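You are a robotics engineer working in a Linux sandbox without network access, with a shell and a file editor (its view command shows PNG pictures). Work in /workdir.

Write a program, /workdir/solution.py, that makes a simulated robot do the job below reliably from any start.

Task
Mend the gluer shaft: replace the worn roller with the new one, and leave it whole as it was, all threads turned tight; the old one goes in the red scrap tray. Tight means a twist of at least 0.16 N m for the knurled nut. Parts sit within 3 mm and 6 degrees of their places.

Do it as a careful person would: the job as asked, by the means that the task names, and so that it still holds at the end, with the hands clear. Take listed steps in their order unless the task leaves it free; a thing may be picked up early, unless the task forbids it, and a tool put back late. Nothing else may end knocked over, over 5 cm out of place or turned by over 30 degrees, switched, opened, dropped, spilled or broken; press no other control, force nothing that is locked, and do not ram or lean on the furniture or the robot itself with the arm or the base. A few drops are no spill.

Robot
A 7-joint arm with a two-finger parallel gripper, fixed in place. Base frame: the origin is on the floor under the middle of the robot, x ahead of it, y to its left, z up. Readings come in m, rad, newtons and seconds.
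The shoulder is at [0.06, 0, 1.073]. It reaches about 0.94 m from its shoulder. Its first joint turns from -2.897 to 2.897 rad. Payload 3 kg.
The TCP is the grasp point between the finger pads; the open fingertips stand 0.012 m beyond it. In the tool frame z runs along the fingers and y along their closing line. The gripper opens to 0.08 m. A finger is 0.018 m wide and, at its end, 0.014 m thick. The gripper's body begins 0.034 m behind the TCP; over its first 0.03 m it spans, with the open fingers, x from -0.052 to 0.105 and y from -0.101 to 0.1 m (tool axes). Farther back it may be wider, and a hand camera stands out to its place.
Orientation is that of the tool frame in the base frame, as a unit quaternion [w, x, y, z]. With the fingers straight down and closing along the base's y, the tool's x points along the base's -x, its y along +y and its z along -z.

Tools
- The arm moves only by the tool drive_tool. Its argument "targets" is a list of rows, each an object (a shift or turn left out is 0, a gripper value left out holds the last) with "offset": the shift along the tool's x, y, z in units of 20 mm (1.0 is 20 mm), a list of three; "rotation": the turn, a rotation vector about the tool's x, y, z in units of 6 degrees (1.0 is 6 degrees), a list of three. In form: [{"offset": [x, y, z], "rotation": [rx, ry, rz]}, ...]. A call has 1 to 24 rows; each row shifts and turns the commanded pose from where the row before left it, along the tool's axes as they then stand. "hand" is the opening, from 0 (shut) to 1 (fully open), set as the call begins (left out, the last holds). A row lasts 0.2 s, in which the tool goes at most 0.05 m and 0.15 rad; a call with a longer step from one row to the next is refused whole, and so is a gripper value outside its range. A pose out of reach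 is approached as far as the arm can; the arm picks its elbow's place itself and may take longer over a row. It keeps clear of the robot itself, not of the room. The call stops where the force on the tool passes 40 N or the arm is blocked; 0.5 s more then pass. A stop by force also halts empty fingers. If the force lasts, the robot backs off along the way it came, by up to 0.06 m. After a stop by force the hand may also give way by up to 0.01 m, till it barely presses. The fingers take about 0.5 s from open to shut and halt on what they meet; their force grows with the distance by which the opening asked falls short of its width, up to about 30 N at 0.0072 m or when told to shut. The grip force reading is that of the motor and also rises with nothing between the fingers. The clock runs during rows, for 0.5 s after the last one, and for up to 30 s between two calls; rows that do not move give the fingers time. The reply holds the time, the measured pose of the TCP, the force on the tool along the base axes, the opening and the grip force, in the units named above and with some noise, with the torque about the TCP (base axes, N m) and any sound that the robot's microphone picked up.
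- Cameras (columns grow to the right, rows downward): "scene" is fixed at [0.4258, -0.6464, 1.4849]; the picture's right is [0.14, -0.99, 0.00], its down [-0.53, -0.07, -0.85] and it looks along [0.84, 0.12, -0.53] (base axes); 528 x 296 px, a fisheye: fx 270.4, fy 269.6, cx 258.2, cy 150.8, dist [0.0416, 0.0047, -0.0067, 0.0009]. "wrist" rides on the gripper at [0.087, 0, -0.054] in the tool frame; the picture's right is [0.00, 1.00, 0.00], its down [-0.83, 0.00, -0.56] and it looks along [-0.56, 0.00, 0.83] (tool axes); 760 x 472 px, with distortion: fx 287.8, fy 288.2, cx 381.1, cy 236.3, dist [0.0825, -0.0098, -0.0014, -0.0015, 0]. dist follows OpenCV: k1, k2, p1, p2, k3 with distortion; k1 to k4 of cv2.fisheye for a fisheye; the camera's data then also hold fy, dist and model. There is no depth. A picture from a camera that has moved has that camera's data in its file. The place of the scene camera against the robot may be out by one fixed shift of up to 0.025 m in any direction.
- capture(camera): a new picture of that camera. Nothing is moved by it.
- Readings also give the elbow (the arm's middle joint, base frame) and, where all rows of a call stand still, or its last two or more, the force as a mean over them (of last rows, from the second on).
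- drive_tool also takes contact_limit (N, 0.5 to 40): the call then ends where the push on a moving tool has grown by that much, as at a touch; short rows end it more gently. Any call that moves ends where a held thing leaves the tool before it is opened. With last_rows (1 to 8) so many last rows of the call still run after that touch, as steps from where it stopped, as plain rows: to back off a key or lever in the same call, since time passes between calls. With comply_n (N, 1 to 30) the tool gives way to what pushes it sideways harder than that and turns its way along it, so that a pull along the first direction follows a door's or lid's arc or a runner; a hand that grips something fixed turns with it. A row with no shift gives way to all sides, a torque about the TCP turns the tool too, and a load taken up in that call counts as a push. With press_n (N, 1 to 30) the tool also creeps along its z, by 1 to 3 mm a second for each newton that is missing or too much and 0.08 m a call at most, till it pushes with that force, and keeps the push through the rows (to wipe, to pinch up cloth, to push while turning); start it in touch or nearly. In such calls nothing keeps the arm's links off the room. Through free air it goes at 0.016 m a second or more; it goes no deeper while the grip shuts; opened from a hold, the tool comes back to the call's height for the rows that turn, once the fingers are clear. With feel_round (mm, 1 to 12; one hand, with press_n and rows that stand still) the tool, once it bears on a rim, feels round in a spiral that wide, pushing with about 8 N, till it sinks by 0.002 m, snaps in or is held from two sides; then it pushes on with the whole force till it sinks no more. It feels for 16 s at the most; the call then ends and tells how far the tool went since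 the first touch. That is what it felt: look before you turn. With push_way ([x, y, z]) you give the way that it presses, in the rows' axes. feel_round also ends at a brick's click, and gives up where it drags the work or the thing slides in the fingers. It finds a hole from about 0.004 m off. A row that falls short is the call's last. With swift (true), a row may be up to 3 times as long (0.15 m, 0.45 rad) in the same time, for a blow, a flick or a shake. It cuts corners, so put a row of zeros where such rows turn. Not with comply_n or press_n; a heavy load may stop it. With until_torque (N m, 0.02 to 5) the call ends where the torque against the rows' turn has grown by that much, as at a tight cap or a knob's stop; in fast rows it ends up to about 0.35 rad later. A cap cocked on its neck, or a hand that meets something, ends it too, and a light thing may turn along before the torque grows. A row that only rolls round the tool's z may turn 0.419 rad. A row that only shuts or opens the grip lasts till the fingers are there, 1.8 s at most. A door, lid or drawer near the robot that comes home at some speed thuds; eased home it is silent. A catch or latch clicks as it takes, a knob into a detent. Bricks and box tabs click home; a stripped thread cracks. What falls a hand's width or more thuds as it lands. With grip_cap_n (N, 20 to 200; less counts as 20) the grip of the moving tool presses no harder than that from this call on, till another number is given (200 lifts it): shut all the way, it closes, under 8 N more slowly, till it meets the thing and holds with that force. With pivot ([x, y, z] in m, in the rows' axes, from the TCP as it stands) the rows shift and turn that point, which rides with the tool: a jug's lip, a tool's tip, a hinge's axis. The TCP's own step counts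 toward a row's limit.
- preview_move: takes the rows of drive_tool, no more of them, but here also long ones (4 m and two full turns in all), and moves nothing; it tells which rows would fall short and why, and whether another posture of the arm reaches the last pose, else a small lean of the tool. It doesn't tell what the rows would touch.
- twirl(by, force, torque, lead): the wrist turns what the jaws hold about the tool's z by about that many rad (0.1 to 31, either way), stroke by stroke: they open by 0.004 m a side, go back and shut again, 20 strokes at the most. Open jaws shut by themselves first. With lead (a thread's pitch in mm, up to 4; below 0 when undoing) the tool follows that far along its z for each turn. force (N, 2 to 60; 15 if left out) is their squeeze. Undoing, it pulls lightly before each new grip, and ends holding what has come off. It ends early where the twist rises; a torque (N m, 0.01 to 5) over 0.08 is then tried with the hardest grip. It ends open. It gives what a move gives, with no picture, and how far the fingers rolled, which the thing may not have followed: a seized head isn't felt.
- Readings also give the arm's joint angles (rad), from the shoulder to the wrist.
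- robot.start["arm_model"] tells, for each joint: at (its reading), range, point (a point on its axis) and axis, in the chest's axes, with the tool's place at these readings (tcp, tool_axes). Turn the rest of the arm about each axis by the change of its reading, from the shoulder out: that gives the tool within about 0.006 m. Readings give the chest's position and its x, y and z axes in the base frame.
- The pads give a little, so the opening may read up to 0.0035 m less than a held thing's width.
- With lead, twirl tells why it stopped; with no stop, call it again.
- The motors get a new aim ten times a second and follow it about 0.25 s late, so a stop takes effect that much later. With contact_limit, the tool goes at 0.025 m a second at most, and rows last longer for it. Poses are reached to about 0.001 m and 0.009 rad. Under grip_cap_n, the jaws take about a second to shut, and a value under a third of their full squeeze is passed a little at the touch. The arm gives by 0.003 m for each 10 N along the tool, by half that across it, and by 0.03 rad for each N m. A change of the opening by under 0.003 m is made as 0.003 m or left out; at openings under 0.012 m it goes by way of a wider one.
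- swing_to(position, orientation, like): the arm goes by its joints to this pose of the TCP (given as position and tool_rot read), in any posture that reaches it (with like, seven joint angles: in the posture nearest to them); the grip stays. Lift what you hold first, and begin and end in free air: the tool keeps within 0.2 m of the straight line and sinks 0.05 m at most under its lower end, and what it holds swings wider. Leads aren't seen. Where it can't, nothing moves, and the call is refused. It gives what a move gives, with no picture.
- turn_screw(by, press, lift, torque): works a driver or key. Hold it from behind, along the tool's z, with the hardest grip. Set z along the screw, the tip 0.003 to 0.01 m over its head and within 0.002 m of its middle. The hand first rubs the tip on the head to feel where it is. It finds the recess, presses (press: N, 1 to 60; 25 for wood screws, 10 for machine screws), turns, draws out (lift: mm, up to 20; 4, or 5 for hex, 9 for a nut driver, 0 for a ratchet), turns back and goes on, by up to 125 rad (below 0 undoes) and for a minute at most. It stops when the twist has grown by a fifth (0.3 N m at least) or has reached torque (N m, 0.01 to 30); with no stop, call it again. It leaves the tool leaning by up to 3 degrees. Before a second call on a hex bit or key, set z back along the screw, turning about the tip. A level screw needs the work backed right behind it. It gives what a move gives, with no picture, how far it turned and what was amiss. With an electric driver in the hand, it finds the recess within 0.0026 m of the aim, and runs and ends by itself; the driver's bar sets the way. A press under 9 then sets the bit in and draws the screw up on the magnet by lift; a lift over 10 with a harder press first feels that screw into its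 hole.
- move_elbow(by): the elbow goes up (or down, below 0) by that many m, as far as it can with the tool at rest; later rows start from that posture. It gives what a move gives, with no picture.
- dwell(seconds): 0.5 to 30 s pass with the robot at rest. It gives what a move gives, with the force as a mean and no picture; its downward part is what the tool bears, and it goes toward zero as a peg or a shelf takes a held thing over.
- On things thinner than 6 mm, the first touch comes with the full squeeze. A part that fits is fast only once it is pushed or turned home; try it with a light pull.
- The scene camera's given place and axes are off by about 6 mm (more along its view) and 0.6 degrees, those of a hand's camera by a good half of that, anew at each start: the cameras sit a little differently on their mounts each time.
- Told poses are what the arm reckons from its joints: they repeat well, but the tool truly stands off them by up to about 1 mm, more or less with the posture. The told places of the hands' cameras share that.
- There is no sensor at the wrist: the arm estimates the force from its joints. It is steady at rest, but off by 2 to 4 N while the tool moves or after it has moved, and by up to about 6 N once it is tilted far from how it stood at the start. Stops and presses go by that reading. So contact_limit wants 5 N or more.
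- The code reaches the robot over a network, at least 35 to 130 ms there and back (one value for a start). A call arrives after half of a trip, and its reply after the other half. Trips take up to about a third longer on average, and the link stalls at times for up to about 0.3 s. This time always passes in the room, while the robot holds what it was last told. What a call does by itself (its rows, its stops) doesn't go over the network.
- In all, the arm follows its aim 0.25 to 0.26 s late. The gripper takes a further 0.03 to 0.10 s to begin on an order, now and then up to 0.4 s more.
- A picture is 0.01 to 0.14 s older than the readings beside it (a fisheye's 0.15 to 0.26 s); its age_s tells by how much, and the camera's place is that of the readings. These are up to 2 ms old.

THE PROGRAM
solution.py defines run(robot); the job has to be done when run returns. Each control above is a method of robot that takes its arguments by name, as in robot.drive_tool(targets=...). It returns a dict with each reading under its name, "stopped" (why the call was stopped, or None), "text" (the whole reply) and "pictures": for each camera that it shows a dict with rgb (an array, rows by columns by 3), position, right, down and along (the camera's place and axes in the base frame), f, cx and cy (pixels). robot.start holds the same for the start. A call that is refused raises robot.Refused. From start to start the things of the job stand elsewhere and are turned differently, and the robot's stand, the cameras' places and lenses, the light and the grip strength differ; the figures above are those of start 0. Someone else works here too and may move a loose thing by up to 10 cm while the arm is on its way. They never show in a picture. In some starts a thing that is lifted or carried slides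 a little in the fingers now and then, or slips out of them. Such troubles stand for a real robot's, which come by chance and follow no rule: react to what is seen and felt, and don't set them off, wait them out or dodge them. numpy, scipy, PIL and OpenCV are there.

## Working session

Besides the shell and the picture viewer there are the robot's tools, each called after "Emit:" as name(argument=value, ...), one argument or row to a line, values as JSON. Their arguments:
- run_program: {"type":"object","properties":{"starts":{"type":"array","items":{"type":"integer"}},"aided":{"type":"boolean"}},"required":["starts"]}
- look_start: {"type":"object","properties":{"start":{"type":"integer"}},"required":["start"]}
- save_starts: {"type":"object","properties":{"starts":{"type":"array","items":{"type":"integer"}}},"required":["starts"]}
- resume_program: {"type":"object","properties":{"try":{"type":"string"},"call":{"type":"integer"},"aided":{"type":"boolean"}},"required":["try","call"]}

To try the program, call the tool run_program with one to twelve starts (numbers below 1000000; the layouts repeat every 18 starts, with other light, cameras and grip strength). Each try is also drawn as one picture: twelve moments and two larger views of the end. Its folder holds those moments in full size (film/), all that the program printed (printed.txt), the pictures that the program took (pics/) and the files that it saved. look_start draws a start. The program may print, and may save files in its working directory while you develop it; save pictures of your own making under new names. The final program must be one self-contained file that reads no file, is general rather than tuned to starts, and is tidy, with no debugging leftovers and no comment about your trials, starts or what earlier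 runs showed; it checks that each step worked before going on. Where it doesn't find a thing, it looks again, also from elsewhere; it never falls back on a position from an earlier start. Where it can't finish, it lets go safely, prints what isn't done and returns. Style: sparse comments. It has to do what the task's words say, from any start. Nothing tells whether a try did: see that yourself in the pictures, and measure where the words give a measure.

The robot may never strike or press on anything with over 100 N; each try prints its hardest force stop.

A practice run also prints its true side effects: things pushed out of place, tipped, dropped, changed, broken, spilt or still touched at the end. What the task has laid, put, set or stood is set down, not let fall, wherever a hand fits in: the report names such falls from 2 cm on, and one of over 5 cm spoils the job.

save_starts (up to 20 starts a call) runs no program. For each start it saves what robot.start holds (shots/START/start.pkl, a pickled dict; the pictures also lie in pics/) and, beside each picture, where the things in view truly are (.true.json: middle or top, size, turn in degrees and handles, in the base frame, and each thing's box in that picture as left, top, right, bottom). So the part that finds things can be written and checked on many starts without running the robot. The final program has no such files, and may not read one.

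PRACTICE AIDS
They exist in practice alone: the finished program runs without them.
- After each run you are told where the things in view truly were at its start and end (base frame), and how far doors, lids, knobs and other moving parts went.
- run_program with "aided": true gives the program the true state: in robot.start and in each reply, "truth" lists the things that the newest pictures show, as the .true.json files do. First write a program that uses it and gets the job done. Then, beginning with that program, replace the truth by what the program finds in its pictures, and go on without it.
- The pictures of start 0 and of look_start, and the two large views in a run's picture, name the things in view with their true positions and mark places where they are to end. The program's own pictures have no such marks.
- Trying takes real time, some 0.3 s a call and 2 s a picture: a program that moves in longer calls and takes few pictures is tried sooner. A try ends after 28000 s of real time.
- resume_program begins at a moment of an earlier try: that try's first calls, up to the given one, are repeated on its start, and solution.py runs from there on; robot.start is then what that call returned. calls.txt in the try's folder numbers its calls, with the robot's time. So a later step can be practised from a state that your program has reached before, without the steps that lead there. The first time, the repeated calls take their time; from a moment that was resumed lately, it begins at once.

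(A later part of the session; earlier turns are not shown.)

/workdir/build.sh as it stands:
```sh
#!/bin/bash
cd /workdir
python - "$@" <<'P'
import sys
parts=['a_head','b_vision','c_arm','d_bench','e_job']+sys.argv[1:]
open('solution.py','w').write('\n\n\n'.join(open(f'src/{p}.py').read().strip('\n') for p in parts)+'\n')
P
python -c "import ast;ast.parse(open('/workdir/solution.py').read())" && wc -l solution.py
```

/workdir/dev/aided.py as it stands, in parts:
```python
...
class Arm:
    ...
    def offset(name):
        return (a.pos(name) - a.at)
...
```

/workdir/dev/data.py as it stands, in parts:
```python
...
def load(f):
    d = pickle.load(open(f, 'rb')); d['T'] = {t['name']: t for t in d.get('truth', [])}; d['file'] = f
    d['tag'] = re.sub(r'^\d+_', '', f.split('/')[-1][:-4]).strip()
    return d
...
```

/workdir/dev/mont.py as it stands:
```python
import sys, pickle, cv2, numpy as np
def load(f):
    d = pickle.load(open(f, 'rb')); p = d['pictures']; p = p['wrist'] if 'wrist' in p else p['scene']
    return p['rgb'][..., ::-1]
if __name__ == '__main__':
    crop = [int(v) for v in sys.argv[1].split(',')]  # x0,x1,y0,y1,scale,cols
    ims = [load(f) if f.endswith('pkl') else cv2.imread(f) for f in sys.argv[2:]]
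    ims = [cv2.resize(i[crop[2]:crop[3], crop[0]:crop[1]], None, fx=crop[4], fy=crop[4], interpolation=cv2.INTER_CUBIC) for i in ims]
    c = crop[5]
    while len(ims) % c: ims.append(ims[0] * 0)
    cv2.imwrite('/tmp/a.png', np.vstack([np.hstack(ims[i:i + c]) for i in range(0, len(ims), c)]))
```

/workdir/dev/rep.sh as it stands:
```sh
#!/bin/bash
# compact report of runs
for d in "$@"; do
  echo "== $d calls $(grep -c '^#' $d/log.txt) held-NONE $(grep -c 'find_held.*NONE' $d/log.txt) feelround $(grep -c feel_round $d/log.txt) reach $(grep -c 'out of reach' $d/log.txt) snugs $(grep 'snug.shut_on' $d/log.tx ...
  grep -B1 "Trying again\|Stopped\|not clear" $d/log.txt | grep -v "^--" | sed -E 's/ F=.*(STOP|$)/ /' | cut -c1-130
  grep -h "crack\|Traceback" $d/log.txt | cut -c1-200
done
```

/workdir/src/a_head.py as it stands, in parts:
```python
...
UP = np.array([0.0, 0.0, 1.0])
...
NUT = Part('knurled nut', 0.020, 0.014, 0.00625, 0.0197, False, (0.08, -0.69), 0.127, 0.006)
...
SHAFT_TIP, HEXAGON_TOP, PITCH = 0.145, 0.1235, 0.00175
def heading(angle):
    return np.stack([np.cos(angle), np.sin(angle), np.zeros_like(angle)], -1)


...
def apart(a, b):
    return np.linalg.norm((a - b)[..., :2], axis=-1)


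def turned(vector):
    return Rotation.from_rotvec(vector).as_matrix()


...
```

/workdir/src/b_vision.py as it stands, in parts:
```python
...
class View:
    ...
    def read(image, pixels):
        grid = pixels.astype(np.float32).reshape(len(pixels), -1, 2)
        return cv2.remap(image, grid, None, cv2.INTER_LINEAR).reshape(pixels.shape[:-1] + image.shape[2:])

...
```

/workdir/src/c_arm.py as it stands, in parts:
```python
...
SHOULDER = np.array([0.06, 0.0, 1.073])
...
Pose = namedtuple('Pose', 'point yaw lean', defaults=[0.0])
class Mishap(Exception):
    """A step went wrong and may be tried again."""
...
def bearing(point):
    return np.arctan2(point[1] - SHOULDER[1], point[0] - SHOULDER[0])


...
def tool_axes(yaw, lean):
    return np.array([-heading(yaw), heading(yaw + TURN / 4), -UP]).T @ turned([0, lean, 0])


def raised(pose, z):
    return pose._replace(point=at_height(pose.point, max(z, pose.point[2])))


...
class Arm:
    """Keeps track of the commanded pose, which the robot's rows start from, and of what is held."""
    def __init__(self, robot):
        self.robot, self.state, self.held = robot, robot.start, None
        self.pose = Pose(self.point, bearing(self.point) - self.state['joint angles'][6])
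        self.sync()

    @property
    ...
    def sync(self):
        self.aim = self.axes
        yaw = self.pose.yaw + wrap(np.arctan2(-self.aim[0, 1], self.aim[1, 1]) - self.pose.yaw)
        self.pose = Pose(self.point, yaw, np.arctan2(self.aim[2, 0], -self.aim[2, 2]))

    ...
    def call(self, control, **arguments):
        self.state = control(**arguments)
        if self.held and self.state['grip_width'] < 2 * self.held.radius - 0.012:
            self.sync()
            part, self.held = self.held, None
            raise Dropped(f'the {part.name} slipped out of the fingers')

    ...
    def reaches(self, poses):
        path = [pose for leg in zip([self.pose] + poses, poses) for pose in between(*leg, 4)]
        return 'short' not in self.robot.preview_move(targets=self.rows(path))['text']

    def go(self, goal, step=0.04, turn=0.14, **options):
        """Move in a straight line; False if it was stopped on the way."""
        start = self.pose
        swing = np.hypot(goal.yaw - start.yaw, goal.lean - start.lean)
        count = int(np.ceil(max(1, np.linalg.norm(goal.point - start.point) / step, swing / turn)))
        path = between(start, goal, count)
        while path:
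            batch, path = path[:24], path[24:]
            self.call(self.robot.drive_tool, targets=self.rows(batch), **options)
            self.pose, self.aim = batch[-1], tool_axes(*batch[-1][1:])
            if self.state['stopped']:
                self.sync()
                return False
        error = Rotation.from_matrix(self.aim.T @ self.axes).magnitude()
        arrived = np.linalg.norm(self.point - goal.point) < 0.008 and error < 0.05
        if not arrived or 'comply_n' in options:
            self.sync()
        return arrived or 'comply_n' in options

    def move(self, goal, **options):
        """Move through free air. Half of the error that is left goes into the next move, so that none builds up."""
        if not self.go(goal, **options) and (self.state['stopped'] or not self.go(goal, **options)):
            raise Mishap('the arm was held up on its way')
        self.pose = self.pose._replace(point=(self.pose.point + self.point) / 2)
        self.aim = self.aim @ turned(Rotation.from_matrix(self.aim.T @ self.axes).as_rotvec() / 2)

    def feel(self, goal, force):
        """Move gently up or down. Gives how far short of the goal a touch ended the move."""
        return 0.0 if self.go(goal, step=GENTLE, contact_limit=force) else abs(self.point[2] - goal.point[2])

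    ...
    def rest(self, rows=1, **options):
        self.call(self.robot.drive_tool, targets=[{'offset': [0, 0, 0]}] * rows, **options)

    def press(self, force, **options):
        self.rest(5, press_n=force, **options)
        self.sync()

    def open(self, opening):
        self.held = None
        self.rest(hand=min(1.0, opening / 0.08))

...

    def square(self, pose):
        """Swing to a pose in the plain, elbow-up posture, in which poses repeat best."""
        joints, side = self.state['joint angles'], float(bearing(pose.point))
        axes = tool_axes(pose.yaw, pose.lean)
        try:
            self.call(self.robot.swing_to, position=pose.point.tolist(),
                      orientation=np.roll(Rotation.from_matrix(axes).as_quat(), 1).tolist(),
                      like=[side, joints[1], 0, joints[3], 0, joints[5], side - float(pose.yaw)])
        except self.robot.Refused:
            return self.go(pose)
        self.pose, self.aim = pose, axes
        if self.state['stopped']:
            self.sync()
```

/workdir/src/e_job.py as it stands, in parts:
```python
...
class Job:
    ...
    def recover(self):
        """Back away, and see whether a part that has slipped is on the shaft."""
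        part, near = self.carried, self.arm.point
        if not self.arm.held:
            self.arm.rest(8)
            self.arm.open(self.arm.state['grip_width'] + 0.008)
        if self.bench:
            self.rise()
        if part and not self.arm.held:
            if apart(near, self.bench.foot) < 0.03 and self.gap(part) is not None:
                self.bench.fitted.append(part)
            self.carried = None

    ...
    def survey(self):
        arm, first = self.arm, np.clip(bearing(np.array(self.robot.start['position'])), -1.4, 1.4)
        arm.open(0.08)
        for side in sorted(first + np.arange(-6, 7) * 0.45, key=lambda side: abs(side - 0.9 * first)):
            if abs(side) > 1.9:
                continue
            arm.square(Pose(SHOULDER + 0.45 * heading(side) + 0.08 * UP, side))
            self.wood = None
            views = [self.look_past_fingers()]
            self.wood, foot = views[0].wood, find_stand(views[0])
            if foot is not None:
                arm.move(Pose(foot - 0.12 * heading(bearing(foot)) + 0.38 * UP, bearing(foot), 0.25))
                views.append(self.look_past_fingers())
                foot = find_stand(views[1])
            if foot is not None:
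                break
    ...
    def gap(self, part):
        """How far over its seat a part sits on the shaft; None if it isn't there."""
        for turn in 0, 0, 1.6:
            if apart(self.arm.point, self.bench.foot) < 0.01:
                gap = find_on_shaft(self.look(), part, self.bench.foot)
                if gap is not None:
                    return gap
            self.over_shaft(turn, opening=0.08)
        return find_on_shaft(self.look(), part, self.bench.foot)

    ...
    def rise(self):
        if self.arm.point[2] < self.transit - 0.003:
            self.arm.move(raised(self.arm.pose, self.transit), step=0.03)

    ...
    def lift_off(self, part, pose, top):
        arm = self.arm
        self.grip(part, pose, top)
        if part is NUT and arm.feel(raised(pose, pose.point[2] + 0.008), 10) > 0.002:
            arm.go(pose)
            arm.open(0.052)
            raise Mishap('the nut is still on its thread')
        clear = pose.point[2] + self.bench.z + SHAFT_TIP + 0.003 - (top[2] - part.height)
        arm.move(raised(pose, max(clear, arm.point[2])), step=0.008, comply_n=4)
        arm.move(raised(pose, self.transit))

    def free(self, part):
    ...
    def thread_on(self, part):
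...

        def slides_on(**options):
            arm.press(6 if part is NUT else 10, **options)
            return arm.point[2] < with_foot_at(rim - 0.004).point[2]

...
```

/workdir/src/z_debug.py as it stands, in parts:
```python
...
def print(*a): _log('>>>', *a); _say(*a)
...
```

```bash
cd /workdir; cat runs/034_start52/log.txt | sed 's/would fall short: //; s/the arm would meet the robot.s//' | cut -c1-120
```

```text
0.0 1.35 0.2 0 row 8, 9, 10, 11, 12, 13, 14, 15, 16, 17, 18, 19, 20, 21, 22, 23, 24 (row 8:  body; short by 0.044 m and 
0.0 1.35 0.2 -1.5 row 7, 8, 9, 10, 11, 12, 13, 14, 15, 16, 17, 18, 19, 20, 21, 22, 23, 24 (row 7:  body; short by 0.031 
0.0 1.35 0.3 0 row 8, 9, 10, 11, 12, 13, 14, 15, 16, 17, 18, 19, 20, 21, 22, 23, 24 (row 8:  body; short by 0.02 m and 0
0.0 1.35 0.3 -1.5 row 7, 8, 9, 10, 11, 12, 13, 14, 15, 16, 17, 18, 19, 20, 21, 22, 23, 24 (row 7:  body; short by 0.019 
0.0 1.35 0.4 0 row 9, 10, 11, 12, 13, 14, 15, 16, 17, 18, 19, 20, 21, 22, 23, 24 (row 9:  body; short by 0.016 m and 0.0
0.0 1.35 0.4 -1.5 row 7, 8, 9, 10, 11, 12, 13, 14, 15, 16, 17, 18, 19, 20, 21, 22, 23, 24 (row 7:  body; short by 0.011 
0.0 1.45 0.2 0 row 7, 8, 9, 10, 11, 12, 13, 14, 15, 16, 17, 18, 19, 20, 21, 22, 23, 24 (row 7:  body; short by 0.009 m a
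0.0 1.45 0.2 -1.5 row 7, 8, 9, 10, 11, 12, 13, 14, 15, 16, 17, 18, 19, 20, 21, 22, 23, 24 (row 7:  body; short by 0.034 
0.0 1.45 0.3 0 row 8, 9, 10, 11, 12, 13, 14, 15, 16, 17, 18, 19, 20, 21, 22, 23, 24 (row 8:  body; short by 0.035 m and 
0.0 1.45 0.3 -1.5 row 7, 8, 9, 10, 11, 12, 13, 14, 15, 16, 17, 18, 19, 20, 21, 22, 23, 24 (row 7:  body; short by 0.029 
0.0 1.45 0.4 0 row 8, 9, 10, 11, 12, 13, 14, 15, 16, 17, 18, 19, 20, 21, 22, 23, 24 (row 8:  body; short by 0.021 m and 
0.0 1.45 0.4 -1.5 row 7, 8, 9, 10, 11, 12, 13, 14, 15, 16, 17, 18, 19, 20, 21, 22, 23, 24 (row 7:  body; short by 0.02 m
0.0 1.55 0.2 0 row 7, 8, 9, 10, 11, 12, 13, 14, 15, 16, 17, 18, 19, 20, 21, 22, 23, 24 (row 7:  body; short by 0.011 m a
0.0 1.55 0.2 -1.5 row 7, 8, 9, 10, 11, 12, 13, 14, 15, 16, 17, 18, 19, 20, 21, 22, 23, 24 (row 7:  body; short by 0.042 
0.0 1.55 0.3 0 row 7, 8, 9, 10, 11, 12, 13, 14, 15, 16, 17, 18, 19, 20, 21, 22, 23, 24 (row 7:  body; short by 0.021 m a
0.0 1.55 0.3 -1.5 row 7, 8, 9, 10, 11, 12, 13, 14, 15, 16, 17, 18, 19, 20, 21, 22, 23, 24 (row 7:  body; short by 0.031 
0.0 1.55 0.4 0 row 8, 9, 10, 11, 12, 13, 14, 15, 16, 17, 18, 19, 20, 21, 22, 23, 24 (row 8:  body; short by 0.057 m and 
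0.0 1.55 0.4 -1.5 row 7, 8, 9, 10, 11, 12, 13, 14, 15, 16, 17, 18, 19, 20, 21, 22, 23, 24 (row 7:  body; short by 0.018 
0.0 1.7 0.2 0 row 7, 8, 9, 10, 11, 12, 13, 14, 15, 16, 17, 18, 19, 20, 21, 22, 23, 24 (row 7:  body; short by 0.034 m an
0.0 1.7 0.2 -1.5 row 7, 8, 9, 10, 11, 12, 13, 14, 15, 16, 17, 18, 19, 20, 21, 22, 23, 24 (row 7:  body; short by 0.053 m
0.0 1.7 0.3 0 row 7, 8, 9, 10, 11, 12, 13, 14, 15, 16, 17, 18, 19, 20, 21, 22, 23, 24 (row 7:  body; short by 0.029 m an
0.0 1.7 0.3 -1.5 row 7, 8, 9, 10, 11, 12, 13, 14, 15, 16, 17, 18, 19, 20, 21, 22, 23, 24 (row 7:  body; short by 0.047 m
0.0 1.7 0.4 0 row 7, 8, 9, 10, 11, 12, 13, 14, 15, 16, 17, 18, 19, 20, 21, 22, 23, 24 (row 7:  body; short by 0.021 m an
0.0 1.7 0.4 -1.5 row 7, 8, 9, 10, 11, 12, 13, 14, 15, 16, 17, 18, 19, 20, 21, 22, 23, 24 (row 7:  body; short by 0.031 m
0.3 1.35 0.2 0 row 7, 8, 9, 10, 11, 12, 13, 14, 15, 16, 17, 18, 19, 20, 21, 22, 23, 24 (row 7:  body; short by 0.031 m a
0.3 1.35 0.2 -1.5 row 7, 8, 9, 10, 11, 12, 13, 14, 15, 16, 17, 18, 19, 20, 21, 22, 23, 24 (row 7:  body; short by 0.04 m
0.3 1.35 0.3 0 row 7, 8, 9, 10, 11, 12, 13, 14, 15, 16, 17, 18, 19, 20, 21, 22, 23, 24 (row 7:  body; short by 0.017 m a
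0.3 1.35 0.3 -1.5 row 7, 8, 9, 10, 11, 12, 13, 14, 15, 16, 17, 18, 19, 20, 21, 22, 23, 24 (row 7:  body; short by 0.028 
0.3 1.35 0.4 0 row 7, 8, 9, 10, 11, 12, 13, 14, 15, 16, 17, 18, 19, 20, 21, 22, 23, 24 (row 7:  body; short by 0.01 m an
0.3 1.35 0.4 -1.5 row 7, 8, 9, 10, 11, 12, 13, 14, 15, 16, 17, 18, 19, 20, 21, 22, 23, 24 (row 7:  body; short by 0.021 
0.3 1.45 0.2 0 row 7, 8, 9, 10, 11, 12, 13, 14, 15, 16, 17, 18, 19, 20, 21, 22, 23, 24 (row 7:  body; short by 0.041 m a
0.3 1.45 0.2 -1.5 row 7, 8, 9, 10, 11, 12, 13, 14, 15, 16, 17, 18, 19, 20, 21, 22, 23, 24 (row 7:  body; short by 0.05 m
0.3 1.45 0.3 0 row 7, 8, 9, 10, 11, 12, 13, 14, 15, 16, 17, 18, 19, 20, 21, 22, 23, 24 (row 7:  body; short by 0.032 m a
0.3 1.45 0.3 -1.5 row 7, 8, 9, 10, 11, 12, 13, 14, 15, 16, 17, 18, 19, 20, 21, 22, 23, 24 (row 7:  body; short by 0.04 m
0.3 1.45 0.4 0 row 7, 8, 9, 10, 11, 12, 13, 14, 15, 16, 17, 18, 19, 20, 21, 22, 23, 24 (row 7:  body; short by 0.027 m a
0.3 1.45 0.4 -1.5 row 7, 8, 9, 10, 11, 12, 13, 14, 15, 16, 17, 18, 19, 20, 21, 22, 23, 24 (row 7:  body; short by 0.035 
0.3 1.55 0.2 0 row 7, 8, 9, 10, 11, 12, 13, 14, 15, 16, 17, 18, 19, 20, 21, 22, 23, 24 (row 7:  body; short by 0.055 m a
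0.3 1.55 0.2 -1.5 row 7, 8, 9, 10, 11, 12, 13, 14, 15, 16, 17, 18, 19, 20, 21, 22, 23, 24 (row 7:  body; short by 0.062 
0.3 1.55 0.3 0 row 7, 8, 9, 10, 11, 12, 13, 14, 15, 16, 17, 18, 19, 20, 21, 22, 23, 24 (row 7:  body; short by 0.048 m a
0.3 1.55 0.3 -1.5 row 7, 8, 9, 10, 11, 12, 13, 14, 15, 16, 17, 18, 19, 20, 21, 22, 23, 24 (row 7:  body; short by 0.051 
0.3 1.55 0.4 0 row 7, 8, 9, 10, 11, 12, 13, 14, 15, 16, 17, 18, 19, 20, 21, 22, 23, 24 (row 7:  body; short by 0.044 m a
0.3 1.55 0.4 -1.5 row 7, 8, 9, 10, 11, 12, 13, 14, 15, 16, 17, 18, 19, 20, 21, 22, 23, 24 (row 7:  body; short by 0.049 
0.3 1.7 0.2 0 row 7, 8, 9, 10, 11, 12, 13, 14, 15, 16, 17, 18, 19, 20, 21, 22, 23, 24 (row 7:  body; short by 0.077 m an
0.3 1.7 0.2 -1.5 row 7, 8, 9, 10, 11, 12, 13, 14, 15, 16, 17, 18, 19, 20, 21, 22, 23, 24 (row 7:  body; short by 0.08 m 
0.3 1.7 0.3 0 row 7, 8, 9, 10, 11, 12, 13, 14, 15, 16, 17, 18, 19, 20, 21, 22, 23, 24 (row 7:  body; short by 0.071 m an
0.3 1.7 0.3 -1.5 row 7, 8, 9, 10, 11, 12, 13, 14, 15, 16, 17, 18, 19, 20, 21, 22, 23, 24 (row 7:  body; short by 0.074 m
0.3 1.7 0.4 0 row 7, 8, 9, 10, 11, 12, 13, 14, 15, 16, 17, 18, 19, 20, 21, 22, 23, 24 (row 7:  body; short by 0.069 m an
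0.3 1.7 0.4 -1.5 row 7, 8, 9, 10, 11, 12, 13, 14, 15, 16, 17, 18, 19, 20, 21, 22, 23, 24 (row 7:  body; short by 0.07 m 
0.6 1.35 0.2 0 row 2, 3, 4, 5, 6, 7, 8, 9, 10, 11, 12, 13, 14, 15, 16, 17, 18, 19, 20, 21, 22, 23, 24 (row 2:  body; sho
0.6 1.35 0.2 -1.5 row 2, 3, 4, 5, 6, 7, 8, 9, 10, 11, 12, 13, 14, 15, 16, 17, 18, 19, 20, 21, 22, 23, 24 (row 2:  body; 
0.6 1.35 0.3 0 row 2, 3, 4, 5, 6, 7, 8, 9, 10, 11, 12, 13, 14, 15, 16, 17, 18, 19, 20, 21, 22, 23, 24 (row 2:  body; sho
0.6 1.35 0.3 -1.5 row 2, 3, 4, 5, 6, 7, 8, 9, 10, 11, 12, 13, 14, 15, 16, 17, 18, 19, 20, 21, 22, 23, 24 (row 2:  body; 
0.6 1.35 0.4 0 row 2, 3, 4, 5, 6, 7, 8, 9, 10, 11, 12, 13, 14, 15, 16, 17, 18, 19, 20, 21, 22, 23, 24 (row 2:  body; sho
0.6 1.35 0.4 -1.5 row 2, 3, 4, 5, 6, 7, 8, 9, 10, 11, 12, 13, 14, 15, 16, 17, 18, 19, 20, 21, 22, 23, 24 (row 2:  body; 
0.6 1.45 0.2 0 row 2, 3, 4, 5, 6, 7, 8, 9, 10, 11, 12, 13, 14, 15, 16, 17, 18, 19, 20, 21, 22, 23, 24 (row 2:  body; sho
0.6 1.45 0.2 -1.5 row 2, 3, 4, 5, 6, 7, 8, 9, 10, 11, 12, 13, 14, 15, 16, 17, 18, 19, 20, 21, 22, 23, 24 (row 2:  body; 
0.6 1.45 0.3 0 row 2, 3, 4, 5, 6, 7, 8, 9, 10, 11, 12, 13, 14, 15, 16, 17, 18, 19, 20, 21, 22, 23, 24 (row 2:  body; sho
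0.6 1.45 0.3 -1.5 row 2, 3, 4, 5, 6, 7, 8, 9, 10, 11, 12, 13, 14, 15, 16, 17, 18, 19, 20, 21, 22, 23, 24 (row 2:  body; 
0.6 1.45 0.4 0 row 2, 3, 4, 5, 6, 7, 8, 9, 10, 11, 12, 13, 14, 15, 16, 17, 18, 19, 20, 21, 22, 23, 24 (row 2:  body; sho
0.6 1.45 0.4 -1.5 row 2, 3, 4, 5, 6, 7, 8, 9, 10, 11, 12, 13, 14, 15, 16, 17, 18, 19, 20, 21, 22, 23, 24 (row 2:  body; 
0.6 1.55 0.2 0 row 2, 3, 4, 5, 6, 7, 8, 9, 10, 11, 12, 13, 14, 15, 16, 17, 18, 19, 20, 21, 22, 23, 24 (row 2:  body; sho
0.6 1.55 0.2 -1.5 row 2, 3, 4, 5, 6, 7, 8, 9, 10, 11, 12, 13, 14, 15, 16, 17, 18, 19, 20, 21, 22, 23, 24 (row 2:  body; 
0.6 1.55 0.3 0 row 2, 3, 4, 5, 6, 7, 8, 9, 10, 11, 12, 13, 14, 15, 16, 17, 18, 19, 20, 21, 22, 23, 24 (row 2:  body; sho
0.6 1.55 0.3 -1.5 row 2, 3, 4, 5, 6, 7, 8, 9, 10, 11, 12, 13, 14, 15, 16, 17, 18, 19, 20, 21, 22, 23, 24 (row 2:  body; 
0.6 1.55 0.4 0 row 2, 3, 4, 5, 6, 7, 8, 9, 10, 11, 12, 13, 14, 15, 16, 17, 18, 19, 20, 21, 22, 23, 24 (row 2:  body; sho
0.6 1.55 0.4 -1.5 row 2, 3, 4, 5, 6, 7, 8, 9, 10, 11, 12, 13, 14, 15, 16, 17, 18, 19, 20, 21, 22, 23, 24 (row 2:  body; 
0.6 1.7 0.2 0 row 2, 3, 4, 5, 6, 7, 8, 9, 10, 11, 12, 13, 14, 15, 16, 17, 18, 19, 20, 21, 22, 23, 24 (row 2:  body; shor
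0.6 1.7 0.2 -1.5 row 2, 3, 4, 5, 6, 7, 8, 9, 10, 11, 12, 13, 14, 15, 16, 17, 18, 19, 20, 21, 22, 23, 24 (row 2:  body; s
0.6 1.7 0.3 0 row 2, 3, 4, 5, 6, 7, 8, 9, 10, 11, 12, 13, 14, 15, 16, 17, 18, 19, 20, 21, 22, 23, 24 (row 2:  body; shor
0.6 1.7 0.3 -1.5 row 2, 3, 4, 5, 6, 7, 8, 9, 10, 11, 12, 13, 14, 15, 16, 17, 18, 19, 20, 21, 22, 23, 24 (row 2:  body; s
0.6 1.7 0.4 0 row 2, 3, 4, 5, 6, 7, 8, 9, 10, 11, 12, 13, 14, 15, 16, 17, 18, 19, 20, 21, 22, 23, 24 (row 2:  body; shor
0.6 1.7 0.4 -1.5 row 2, 3, 4, 5, 6, 7, 8, 9, 10, 11, 12, 13, 14, 15, 16, 17, 18, 19, 20, 21, 22, 23, 24 (row 2:  body; s
```

Emit:
save_starts(
  starts=[1816,1834,1852,1870,1888,1906,1924,1942,1960,1978,1810,1828,1846,1864,1882,1801,1819,1837,1855,1873],
)

```text
shots/1816: start.pkl, pics/000_scene.true.json, pics/000_wrist.true.json
shots/1834: start.pkl, pics/000_scene.true.json, pics/000_wrist.true.json
shots/1852: start.pkl, pics/000_scene.true.json, pics/000_wrist.true.json
shots/1870: start.pkl, pics/000_scene.true.json, pics/000_wrist.true.json
shots/1888: start.pkl, pics/000_scene.true.json, pics/000_wrist.true.json
shots/1906: start.pkl, pics/000_scene.true.json, pics/000_wrist.true.json
shots/1924: start.pkl, pics/000_scene.true.json, pics/000_wrist.true.json
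shots/1942: start.pkl, pics/000_scene.true.json, pics/000_wrist.true.json
shots/1960: start.pkl, pics/000_scene.true.json, pics/000_wrist.true.json
shots/1978: start.pkl, pics/000_scene.true.json, pics/000_wrist.true.json
shots/1810: start.pkl, pics/000_scene.true.json, pics/000_wrist.true.json
shots/1828: start.pkl, pics/000_scene.true.json, pics/000_wrist.true.json
shots/1846: start.pkl, pics/000_scene.true.json, pics/000_wrist.true.json
shots/1864: start.pkl, pics/000_scene.true.json, pics/000_wrist.true.json
shots/1882: start.pkl, pics/000_scene.true.json, pics/000_wrist.true.json
shots/1801: start.pkl, pics/000_scene.true.json, pics/000_wrist.true.json
shots/1819: start.pkl, pics/000_scene.true.json, pics/000_wrist.true.json
shots/1837: start.pkl, pics/000_scene.true.json, pics/000_wrist.true.json
shots/1855: start.pkl, pics/000_scene.true.json, pics/000_wrist.true.json
shots/1873: start.pkl, pics/000_scene.true.json, pics/000_wrist.true.json
```

```bash
cd /workdir; cat > dev/startq.py <<'P'
import pickle,numpy as np,glob,json,sys
rows=[]
for f in glob.glob('shots/*/start.pkl'):
    s=int(f.split('/')[1]); d=pickle.load(open(f,'rb')); p=d['position']
    t=[t for t in json.load(open(f'shots/{s}/pics/000_scene.true.json')) if 'roller' in t['name']] if 0 else None
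    rows.append((np.arctan2(p[1],p[0]-.06),s,s%18,np.hypot(p[1],p[0]-.06),d['joint angles'],np.round(d['pictures']['scene']['position'],2)))
for r in sorted(rows,key=lambda r:-r[0])[:int(sys.argv[1])]: print(f'{r[0]:.2f}',r[1],r[2],f'{r[3]:.2f}',*r[4:])
P
python dev/startq.py 25; grep -h "^      calibrate" runs/0{09,10,11,12,13,14,15,16,21,23}*/log.txt 2>/dev/null | sed 's/.*true//' | cut -c1-24 | sort | uniq -c
```

```text
2.08 52 16 0.40 [0.998, -0.81, 0.787, 2.276, 0.538, 1.511, 1.569] [ 0.24 -0.48  1.33]
2.00 1816 16 0.49 [1.714, -0.199, 0.274, 2.196, 0.058, 1.136, 1.958] [ 0.38 -0.49  1.32]
1.95 88 16 0.45 [1.693, -0.339, 0.236, 2.351, 0.086, 1.122, 1.878] [ 0.39 -0.47  1.51]
1.88 1906 16 0.46 [1.351, -0.314, 0.501, 2.372, 0.173, 1.054, 1.744] [0.05 0.52 1.48]
1.86 34 16 0.46 [1.173, -0.377, 0.614, 2.271, 0.23, 1.192, 1.667] [ 0.38 -0.64  1.49]
1.72 1873 1 0.40 [1.049, -0.565, 0.595, 2.457, 0.33, 1.187, 1.442] [0.41 0.49 1.47]
1.69 1888 16 0.43 [0.993, -0.482, 0.592, 2.285, 0.274, 1.276, 1.45] [ 0.23 -0.63  1.32]
1.63 1978 16 0.44 [1.079, -0.387, 0.513, 2.405, 0.211, 1.089, 1.457] [0.4  0.67 1.48]
1.62 1834 16 0.45 [1.042, -0.408, 0.513, 2.276, 0.208, 1.232, 1.449] [ 0.38 -0.64  1.49]
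1.62 1924 16 0.51 [1.066, -0.127, 0.531, 2.164, 0.073, 1.087, 1.559] [0.07 0.65 1.48]
1.60 11 11 0.44 [1.068, -0.382, 0.49, 2.363, 0.195, 1.126, 1.442] [ 0.24 -0.64  1.32]
1.59 1864 10 0.49 [1.04, -0.187, 0.525, 2.244, 0.108, 1.063, 1.504] [ 0.41 -0.62  1.5 ]
1.44 1942 16 0.44 [1.293, -0.347, 0.138, 2.374, 0.052, 1.115, 1.4] [ 0.38 -0.49  1.32]
1.44 70 16 0.42 [1.299, -0.438, 0.12, 2.274, 0.052, 1.304, 1.393] [ 0.38 -0.64  1.49]
1.41 83 11 0.54 [1.393, -0.04, 0.017, 2.025, 0.002, 1.155, 1.41] [0.05 0.66 1.47]
1.41 10 10 0.42 [1.353, -0.45, 0.047, 2.299, 0.023, 1.297, 1.389] [0.08 0.49 1.49]
1.40 1855 1 0.48 [1.391, -0.237, 0.007, 2.192, 0.002, 1.187, 1.398] [ 0.42 -0.63  1.33]
1.37 1837 1 0.39 [1.339, -0.487, 0.026, 2.517, 0.014, 1.112, 1.356] [0.41 0.5  1.47]
1.36 65 11 0.37 [1.339, -0.564, 0.019, 2.574, 0.01, 1.133, 1.351] [0.24 0.5  1.32]
1.33 1 1 0.37 [1.332, -0.583, -0.002, 2.478, 0.0, 1.246, 1.332] [0.4  0.65 1.47]
1.21 1852 16 0.48 [1.206, -0.218, 0.005, 2.241, 0.002, 1.119, 1.211] [ 0.22 -0.48  1.32]
1.20 1870 16 0.38 [1.189, -0.557, 0.009, 2.506, 0.003, 1.194, 1.194] [ 0.21 -0.48  1.32]
1.17 5 5 0.53 [1.161, -0.082, 0.01, 1.995, 0.002, 1.229, 1.173] [ 0.37 -0.49  1.49]
1.09 4 4 0.53 [1.054, -0.073, 0.035, 2.087, 0.002, 1.126, 1.087] [ 0.41 -0.48  1.48]
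1.08 8 8 0.46 [1.169, -0.314, -0.082, 2.222, -0.028, 1.234, 1.1] [ 0.24 -0.49  1.33]
      2  [0.0, 0.575, 0.793] (0.
      2  [0.15, 0.725, 0.793] (0
      2  [0.194, 0.689, 0.793] (
      2  [0.3, 0.575, 0.793] (0.
      2  [0.407, 0.548, 0.793] (
      2  [0.477, 0.477, 0.793] (
     12  [0.477, 0.548, 0.793] (
      4  [0.548, 0.548, 0.793] (
      2  [0.583, 0.584, 0.793] (
      2  [0.625, 0.25, 0.793] (0
      2  [0.675, 0.05, 0.793] (0
      2  [0.675, 0.4, 0.793] (0.
      4  [0.689, 0.336, 0.793] (
      8  [0.725, 0.0, 0.793] (0.
```

```bash
cd /workdir; cat > src/z_exp.py <<'P'
def run(robot):
    arm = Arm(robot)
    f = open('log.txt', 'w', buffering=1)
    np.set_printoptions(precision=2, suppress=True)
    model = {k: np.array(v) for k, v in robot.start['arm_model'].items()}
    from PIL import Image
    def swing(joints):
        point, axes = model['tcp'], model['tool_axes'].T
        for centre, turn in list(zip(model['point'], model['axis'] * (joints - model['at'])[:, None]))[::-1]:
            point, axes = centre + turned(turn) @ (point - centre), turned(turn) @ axes
        try:
            arm.state = robot.swing_to(position=(point + robot.start['chest position']).tolist(), orientation=np.roll(Rotation.from_matrix(axes).as_quat(), 1).tolist(), like=joints.tolist())
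            print(joints, arm.state['joint angles'], arm.state['position'], arm.state['stopped'], file=f); return True
        except robot.Refused as e: print(joints, point, 'REF', e, file=f)
    q = np.array(arm.state['joint angles'])
    away = q + [0.6, 0, 0, 0, 0, 0, 0]
    route = np.array([q, away, [away[0], 0, 3.2 - away[0], 0.4, 0, 1.2, 0], [1, 0, 0, 0.4, 0, 1.2, 0], [1, -0.3, 0, 2.2, 0, 1.25, 0]])
    for a, b in zip(route, route[1:]):
        for j in np.linspace(a, b, 4)[1:]: swing(j)
        Image.fromarray(robot.capture(camera='wrist')['pictures']['wrist']['rgb']).save(f'v{arm.state["time"]:05.1f}.png')
P
./build.sh z_exp
```

```text
1345 solution.py
```

Emit:
run_program(
  starts=[52],
  aided=true,
)

```text
start 52: the program ran to its end; ended at 20 s after 16 calls; force stops 0; side effects: none; picture: runs/036_start52/film.png
truly, at the start (base frame, m): shaft collar middle [0.194, 0.69, 0.776], turned -45.0 degrees; belt roller middle [0.194, 0.69, 0.793], turned -45.0 degrees; short spacer sleeve middle [0.194, 0.69, 0.811], turned -45.0 degrees; new roller middle [0.283, 0.622, 0.751], turned 31.0 degrees; long spacer sleeve middle [0.194, 0.69, 0.853], turned -45.0 degrees; knurled nut middle [0.194, 0.69, 0.874], turned -45.0 degrees; worn roller middle [0.194, 0.69, 0.829], turned -45.0 degrees; red scrap tray top [0.324, 0.48, 0.744], turned 47.0 degrees
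truly, at the end (base frame, m): shaft collar middle [0.194, 0.69, 0.776], turned -45.0 degrees; belt roller middle [0.194, 0.69, 0.793], turned -45.0 degrees; new roller middle [0.283, 0.622, 0.751], turned 31.0 degrees; long spacer sleeve middle [0.194, 0.69, 0.853], turned -45.0 degrees; knurled nut middle [0.194, 0.69, 0.874], turned -45.0 degrees; worn roller middle [0.194, 0.69, 0.829], turned -45.0 degrees; red scrap tray top [0.324, 0.48, 0.744], turned 47.0 degrees; scrap tray middle [0.324, 0.48, 0.752], turned 47.0 degrees
```

```bash
cd /workdir; cat runs/035_start52/log.txt
```

```text
cat: runs/035_start52/log.txt: No such file or directory
```

```bash
cd /workdir; cat runs/036_start52/log.txt; python dev/mont.py 0,760,0,472,1,2 runs/036_start52/v*.png
```

```text
[ 1.2  -0.81  0.79  2.28  0.54  1.51  1.57] [-0.2  0.3  0.1] REF it found no way there; nothing moved
[ 1.4  -0.81  0.79  2.28  0.54  1.51  1.57] [-0.25  0.25  0.1 ] REF it found no way there; nothing moved
[ 1.6  -0.81  0.79  2.28  0.54  1.51  1.57] [1.59, -0.817, 0.792, 2.276, 0.541, 1.515, 1.56] [-0.2956, 0.1791, 1.1747] None
[ 1.6  -0.54  1.06  1.65  0.36  1.41  1.05] [1.588, -0.543, 1.065, 1.646, 0.363, 1.415, 1.04] [-0.479, 0.0852, 1.3437] None
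[ 1.6  -0.27  1.33  1.03  0.18  1.3   0.52] [1.557, -0.288, 1.34, 1.011, 0.215, 1.319, 0.51] [-0.5067, -0.0485, 1.5933] None
[1.6 0.  1.6 0.4 0.  1.2 0. ] [1.611, -0.024, 1.489, 0.4, 0.106, 1.201, -0.019] [-0.3044, -0.0216, 1.8569] None
[1.4  0.   1.07 0.4  0.   1.2  0.  ] [1.253, -0.021, 1.133, 0.415, 0.091, 1.192, -0.017] [-0.2253, 0.2286, 1.8572] None
[1.2  0.   0.53 0.4  0.   1.2  0.  ] [0.913, -0.012, 0.785, 0.417, 0.038, 1.194, -0.005] [0.0003, 0.3607, 1.8567] None
[1.  0.  0.  0.4 0.  1.2 0. ] [0.557, -0.009, 0.431, 0.414, 0.014, 1.194, 0.0] [0.2572, 0.3076, 1.8567] None
[ 1.   -0.1   0.    1.    0.    1.22  0.  ] [0.899, -0.11, 0.084, 1.016, 0.021, 1.204, -0.009] [0.342, 0.4389, 1.6668] None
[ 1.   -0.2   0.    1.6   0.    1.23  0.  ] [0.953, -0.202, 0.04, 1.604, 0.014, 1.23, -0.009] [0.3624, 0.4708, 1.4077] None
[ 1.   -0.3   0.    2.2   0.    1.25  0.  ] [0.965, -0.302, 0.031, 2.201, 0.01, 1.25, -0.01] [0.3094, 0.3886, 1.1458] None
```

```bash
cd /workdir; cp -r src src_bak_036; python - <<'P'
import re
def sub(f,a,b):
    s=open(f).read(); assert s.count(a)==1,(f,a,s.count(a)); open(f,'w').write(s.replace(a,b))
c='src/c_arm.py'; e='src/e_job.py'
sub(c,"""        self.robot, self.state, self.held = robot, robot.start, None
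        self.pose = Pose(self.point, bearing(self.point) - self.state['joint angles'][6])
        self.sync()
""","""        self.robot, self.state, self.held = robot, robot.start, None
        self.pose = Pose(self.point, bearing(self.point) - self.state['joint angles'][6])
        self.sync()
""")
sub(c,"""        if self.held and self.state['grip_width'] < 2 * self.held.radius - 0.012:
""","""        left = 'left the tool' in (self.state['stopped'] or '')
        if self.held and (left or self.state['grip_width'] < 2 * self.held.radius - 0.012):
""")
s=open(c).read()
s=s[:s.index("    def square(self, pose):")]+'''    def swing(self, point, axes, joints):
        """Go by the joints, into the posture nearest to the given one; False if there is no way."""
        try:
            self.call(self.robot.swing_to, position=point.tolist(), like=[float(angle) for angle in joints],
                      orientation=np.roll(Rotation.from_matrix(axes).as_quat(), 1).tolist())
        except self.robot.Refused:
            return False
        self.pose = Pose(point, bearing(point) - joints[6])
        if self.state['stopped']:
            self.sync()
            raise Mishap('the arm was held up on its way')
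        return True

    def square(self, pose):
        """Swing to an upright pose in the plain, elbow-up posture, in which poses repeat best."""
        joints, side, axes = self.state['joint angles'], bearing(pose.point), tool_axes(pose.yaw, 0.0)
        if not self.swing(pose.point, axes, [side, joints[1], 0, joints[3], 0, joints[5], side - pose.yaw]):
            return False
        self.aim = axes
        return True

    def unhook(self):
        """Get out from behind the post on the robot's stand: back off, stretch upright and come down in front."""
        model = {name: np.array(value) for name, value in self.robot.start['arm_model'].items()}
        start, side = self.state['joint angles'], np.sign(bearing(self.point))
        back = start[0] + 0.6 * side
        route = [start, [back, *start[1:]], [back, 0, 3.2 * side - back, 0.4, 0, 1.2, 0],
                 [side, 0, 0, 0.4, 0, 1.2, 0], [side, -0.3, 0, 2.2, 0, 1.25, 0]]
        for joints in np.vstack([np.linspace(*leg, 4)[1:] for leg in zip(route, route[1:])]):
            point, axes = model['tcp'], model['tool_axes'].T
            for k in reversed(range(7)):
                turn = turned((joints[k] - model['at'][k]) * model['axis'][k])
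                point, axes = model['point'][k] + turn @ (point - model['point'][k]), turn @ axes
            self.swing(point + self.state['chest position'], axes, joints)
        self.sync()
'''
open(c,'w').write(s)
sub(e,"""            arm.square(Pose(SHOULDER + 0.45 * heading(side) + 0.08 * UP, side))
""","""            lookout = Pose(SHOULDER + 0.45 * heading(side) + 0.08 * UP, side)
            if not arm.square(lookout):
                if abs(bearing(arm.point)) > 1.7 and not arm.reaches([lookout]):
                    arm.unhook()
                arm.go(lookout)
""")
sub(e,"""        part, near = self.carried, self.arm.point
        if not self.arm.held:
            self.arm.rest(8)
            self.arm.open(self.arm.state['grip_width'] + 0.008)
        if self.bench:
            self.rise()
        if part and not self.arm.held:
            if apart(near, self.bench.foot) < 0.03 and self.gap(part) is not None:
""","""        arm, part = self.arm, self.carried
        at_shaft = part and apart(arm.point, self.bench.foot) < 0.03
        if not arm.held or at_shaft and not self.draw_off():
            arm.rest(8)
            arm.open(arm.state['grip_width'] + 0.008)
        if self.bench:
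            self.rise()
        if part and not arm.held:
            if at_shaft and self.gap(part) is not None:
""")
sub(e,"""            if apart(self.arm.point, self.bench.foot) < 0.01:
""","""            if apart(self.arm.point, self.bench.foot) < 0.01 and abs(self.arm.pose.lean) < 0.1:
""")
sub(e,"""        if part is NUT and arm.feel(raised(pose, pose.point[2] + 0.008), 10) > 0.002:
            arm.go(pose)
            arm.open(0.052)
            raise Mishap('the nut is still on its thread')
        clear = pose.point[2] + self.bench.z + SHAFT_TIP + 0.003 - (top[2] - part.height)
        arm.move(raised(pose, max(clear, arm.point[2])), step=0.008, comply_n=4)
        arm.move(raised(pose, self.transit))
""","""        if not self.draw_off():
            arm.feel(pose, 12)
            arm.open(2 * part.radius + 0.012)
            raise Mishap(f'the {part.name} does not come off the shaft')
        arm.move(raised(pose, self.transit))

    def draw_off(self):
        \"\"\"Lift the held part gently until it is over the shaft's tip; False if it sticks.\"\"\"
        arm = self.arm
        clear = self.bench.z + SHAFT_TIP + 0.003 + arm.held.height - self.hold.offset[2]
        return arm.point[2] > clear or arm.feel(raised(arm.pose, clear), 10 if arm.held is NUT else 28) < 0.002
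""")
sub(c,"""        if not arrived or 'comply_n' in options:
            self.sync()
        return arrived or 'comply_n' in options
""","""        if not arrived:
            self.sync()
        return arrived
""")
P
grep -n "comply" src/[a-e]*.py; ./build.sh z_debug
```

```text
src/e_job.py:497:            if slides_on(comply_n=3) or slides_on(feel_round=3):
1428 solution.py
```

Emit:
run_program(
  starts=[52,51,39,1816],
  aided=true,
)

```text
start 52: the program ran to its end; ended at 414 s after 266 calls; force stops 1, the hardest at 40 N; side effects: none; picture: runs/037_start52/film.png
truly, at the start (base frame, m): shaft collar middle [0.194, 0.69, 0.776], turned -45.0 degrees; belt roller middle [0.194, 0.69, 0.793], turned -45.0 degrees; short spacer sleeve middle [0.194, 0.69, 0.811], turned -45.0 degrees; new roller middle [0.283, 0.622, 0.751], turned 31.0 degrees; long spacer sleeve middle [0.194, 0.69, 0.853], turned -45.0 degrees; knurled nut middle [0.194, 0.69, 0.874], turned -45.0 degrees; worn roller middle [0.194, 0.69, 0.829], turned -45.0 degrees; red scrap tray top [0.324, 0.48, 0.744], turned 47.0 degrees
truly, at the end (base frame, m): shaft collar middle [0.194, 0.689, 0.776], turned -45.0 degrees; belt roller middle [0.194, 0.689, 0.793], turned -45.0 degrees; short spacer sleeve middle [0.194, 0.689, 0.811], turned -45.0 degrees; new roller middle [0.194, 0.689, 0.829], turned 15.0 degrees; long spacer sleeve middle [0.195, 0.69, 0.853], turned -46.0 degrees; knurled nut middle [0.194, 0.69, 0.874], turned 91.0 degrees; worn roller middle [0.323, 0.48, 0.755], turned -104.0 degrees; red scrap tray top [0.325, 0.481, 0.744], turned 47.0 degrees; scrap tray middle [0.325, 0.481, 0.752], turned 47.0 degrees
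The new roller is on the shaft, the nut is tight and the worn roller is in the scrap tray.

start 51: the program ran to its end; ended at 400 s after 270 calls; force stops 0; side effects: none; picture: runs/037_start51/film.png
truly, at the start (base frame, m): shaft collar middle [0.477, 0.548, 0.776], turned -45.0 degrees; belt roller middle [0.477, 0.548, 0.793], turned -45.0 degrees; short spacer sleeve middle [0.477, 0.548, 0.811], turned -45.0 degrees; new roller middle [0.48, 0.413, 0.751], turned -90.0 degrees; long spacer sleeve middle [0.477, 0.548, 0.853], turned -45.0 degrees; knurled nut middle [0.477, 0.548, 0.874], turned -45.0 degrees; worn roller middle [0.477, 0.548, 0.829], turned -45.0 degrees; red scrap tray top [0.664, 0.481, 0.744], turned -45.0 degrees
truly, at the end (base frame, m): belt roller middle [0.477, 0.548, 0.793], turned -45.0 degrees; new roller middle [0.477, 0.548, 0.829], turned -104.0 degrees; long spacer sleeve middle [0.477, 0.549, 0.853], turned -39.0 degrees; knurled nut middle [0.477, 0.548, 0.874], turned 89.0 degrees; worn roller middle [0.665, 0.482, 0.755], turned -29.0 degrees; red scrap tray top [0.665, 0.481, 0.744], turned -45.0 degrees; scrap tray middle [0.665, 0.481, 0.752], turned -45.0 degrees; leaflet middle [0.68, 0.807, 0.873], turned -53.0 degrees
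The new roller is on the shaft, the nut is tight and the worn roller is in the scrap tray.

start 39: the program ran to its end; ended at 376 s after 253 calls; force stops 0; side effects: none; picture: runs/037_start39/film.png
truly, at the start (base frame, m): shaft collar middle [0.725, 0.0, 0.776], turned -90.0 degrees; belt roller middle [0.725, 0.0, 0.793], turned -90.0 degrees; new roller middle [0.578, -0.173, 0.751], turned 67.0 degrees; long spacer sleeve middle [0.725, 0.0, 0.853], turned -90.0 degrees; knurled nut middle [0.725, 0.0, 0.874], turned -90.0 degrees; worn roller middle [0.725, 0.0, 0.829], turned -90.0 degrees; red scrap tray top [0.779, -0.155, 0.744], turned 102.0 degrees
truly, at the end (base frame, m): belt roller middle [0.725, 0.0, 0.793], turned -90.0 degrees; new roller middle [0.725, 0.0, 0.829], turned 90.0 degrees; long spacer sleeve middle [0.725, 0.0, 0.853], turned -90.0 degrees; knurled nut middle [0.725, 0.0, 0.874], turned 39.0 degrees; worn roller middle [0.779, -0.156, 0.755], turned -51.0 degrees; red scrap tray top [0.779, -0.155, 0.744], turned 102.0 degrees; scrap tray middle [0.779, -0.155, 0.752], turned 102.0 degrees; leaflet middle [0.993, -0.003, 0.873], turned -94.0 degrees
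The new roller is on the shaft, the nut is tight and the worn roller is in the scrap tray.

start 1816: the program ran to its end; ended at 397 s after 284 calls; force stops 0; side effects: none; picture: runs/037_start1816/film.png
truly, at the start (base frame, m): shaft collar middle [0.194, 0.689, 0.776], turned -45.0 degrees; belt roller middle [0.194, 0.689, 0.793], turned -45.0 degrees; short spacer sleeve middle [0.194, 0.689, 0.811], turned -45.0 degrees; new roller middle [0.283, 0.622, 0.751], turned 31.0 degrees; long spacer sleeve middle [0.194, 0.689, 0.853], turned -45.0 degrees; knurled nut middle [0.194, 0.689, 0.874], turned -45.0 degrees; worn roller middle [0.194, 0.689, 0.829], turned -45.0 degrees; red scrap tray top [0.325, 0.48, 0.744], turned 47.0 degrees
truly, at the end (base frame, m): shaft collar middle [0.194, 0.69, 0.776], turned -45.0 degrees; belt roller middle [0.194, 0.69, 0.793], turned -45.0 degrees; short spacer sleeve middle [0.194, 0.69, 0.811], turned -45.0 degrees; new roller middle [0.194, 0.689, 0.829], turned 13.0 degrees; long spacer sleeve middle [0.194, 0.69, 0.853], turned -52.0 degrees; knurled nut middle [0.194, 0.689, 0.874], turned 70.0 degrees; worn roller middle [0.325, 0.48, 0.755], turned -106.0 degrees; red scrap tray top [0.325, 0.48, 0.744], turned 47.0 degrees; scrap tray middle [0.325, 0.48, 0.752], turned 47.0 degrees
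The new roller is on the shaft, the nut is tight and the worn roller is in the scrap tray.
```

```bash
cd /workdir; dev/rep.sh runs/037_start*; grep -n -B4 -A8 "passed its limit" runs/037_start52/log.txt | cut -c1-240
```

```text
== runs/037_start1816 calls 265 held-NONE 0 feelround 0 reach 0 snugs 2 gaps 0.53
== runs/037_start39 calls 236 held-NONE 0 feelround 0 reach 0 snugs 1 gaps 0.65
== runs/037_start51 calls 251 held-NONE 0 feelround 2 reach 0 snugs 1 gaps 0.54
== runs/037_start52 calls 246 held-NONE 0 feelround 1 reach 0 snugs 1 gaps 0.36
183-      find_standing knurled nut [0.0296 0.6159 0.755 ] share 0.93 err [-1.4 -0.1  1. ] yaw 0.0 truetilt 0 (0.1s)
184-#145 240.7 refit.thread_on n=1  p=[0.1937, 0.6895, 0.916] F=[-0.7, -0.4, -1.6] Tz=0.34 w=0.0551 g=33.4 q3=0.038  
185-#146 244.1 refit.thread_on.feel n=14 {'contact_limit': 8} p=[0.1942, 0.6899, 0.8893] F=[-0.9, 0.2, -0.5] Tz=0.16 w=0.0551 g=33.0 q3=0.009  
186-#147 245.8 refit.thread_on.slides_on.press.rest n=5 {'press_n': 10, 'comply_n': 3} p=[0.1936, 0.6898, 0.8847] F=[-2.0, -1.5, 8.7] Tz=0.34 w=0.0551 g=33.1 q3=0.01  
187:#148 249.9 refit.thread_on.slides_on.press.rest n=5 {'press_n': 10, 'feel_round': 3} p=[0.1934, 0.6894, 0.8516] F=[-0.2, 0.3, 1.6] Tz=0.23 w=0.0551 g=32.7 q3=0.012 STOP stopped in row 5: the force on the tool passed its limit at 40 N (t
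188-#149 250.9 refit.thread_on.feel n=2 {'contact_limit': 12} p=[0.1933, 0.6895, 0.8532] F=[-1.4, -1.4, -1.2] Tz=0.09 w=0.0551 g=33.2 q3=0.016  
189-#150 252.0 refit.thread_on.open.rest n=1 {'hand': 0.9000000000000001} p=[0.1933, 0.6898, 0.8542] F=[-1.5, -1.5, -0.8] Tz=0.08 w=0.0722 g=0.0 q3=0.016  
190-#151 253.0 refit.thread_on n=2 {'hand': 1.0} p=[0.1925, 0.6889, 0.901] F=[-0.4, 0.5, -1.0] Tz=0.08 w=0.0799 g=0.1 q3=0.024  
191-#152 SHOT 21 refit.gap.look
192-      find_on_shaft new roller gap 0.45 true [0.194, 0.689, 0.829] 15.0 (0.2s)
193-#153 254.6 refit.fetch.pick._ap.approach.travel.rise n=2  p=[0.1931, 0.6892, 0.9306] F=[0.3, -0.7, -1.7] Tz=0.01 w=0.0799 g=0.0 q3=0.03  
194-#155 256.3 refit.fetch.pick._ap.approach.travel n=5  p=[0.1375, 0.5195, 0.9312] F=[-0.6, 0.0, -0.6] Tz=0.02 w=0.0799 g=0.1 q3=0.016  
195-      approach spacer sleeve [0.1381 0.5195 0.767 ] turn 0.02 lean 0.0 open 0.052000000000000005 room 0.0315 spare 0.261
```

```bash
cd /workdir; python - <<'P'
def sub(f,a,b):
    s=open(f).read(); assert s.count(a)==1,(f,a,s.count(a)); open(f,'w').write(s.replace(a,b))
e='src/e_job.py'
sub(e,"""        def slides_on(**options):
            arm.press(6 if part is NUT else 10, **options)
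""","""        def slides_on(force, **options):
            arm.press(force, **options)
""")
sub(e,"slides_on(comply_n=3) or slides_on(feel_round=3)","slides_on(6 if part is NUT else 10, comply_n=3) or slides_on(6, feel_round=3)")
P
./build.sh z_debug
```

```text
1428 solution.py
```

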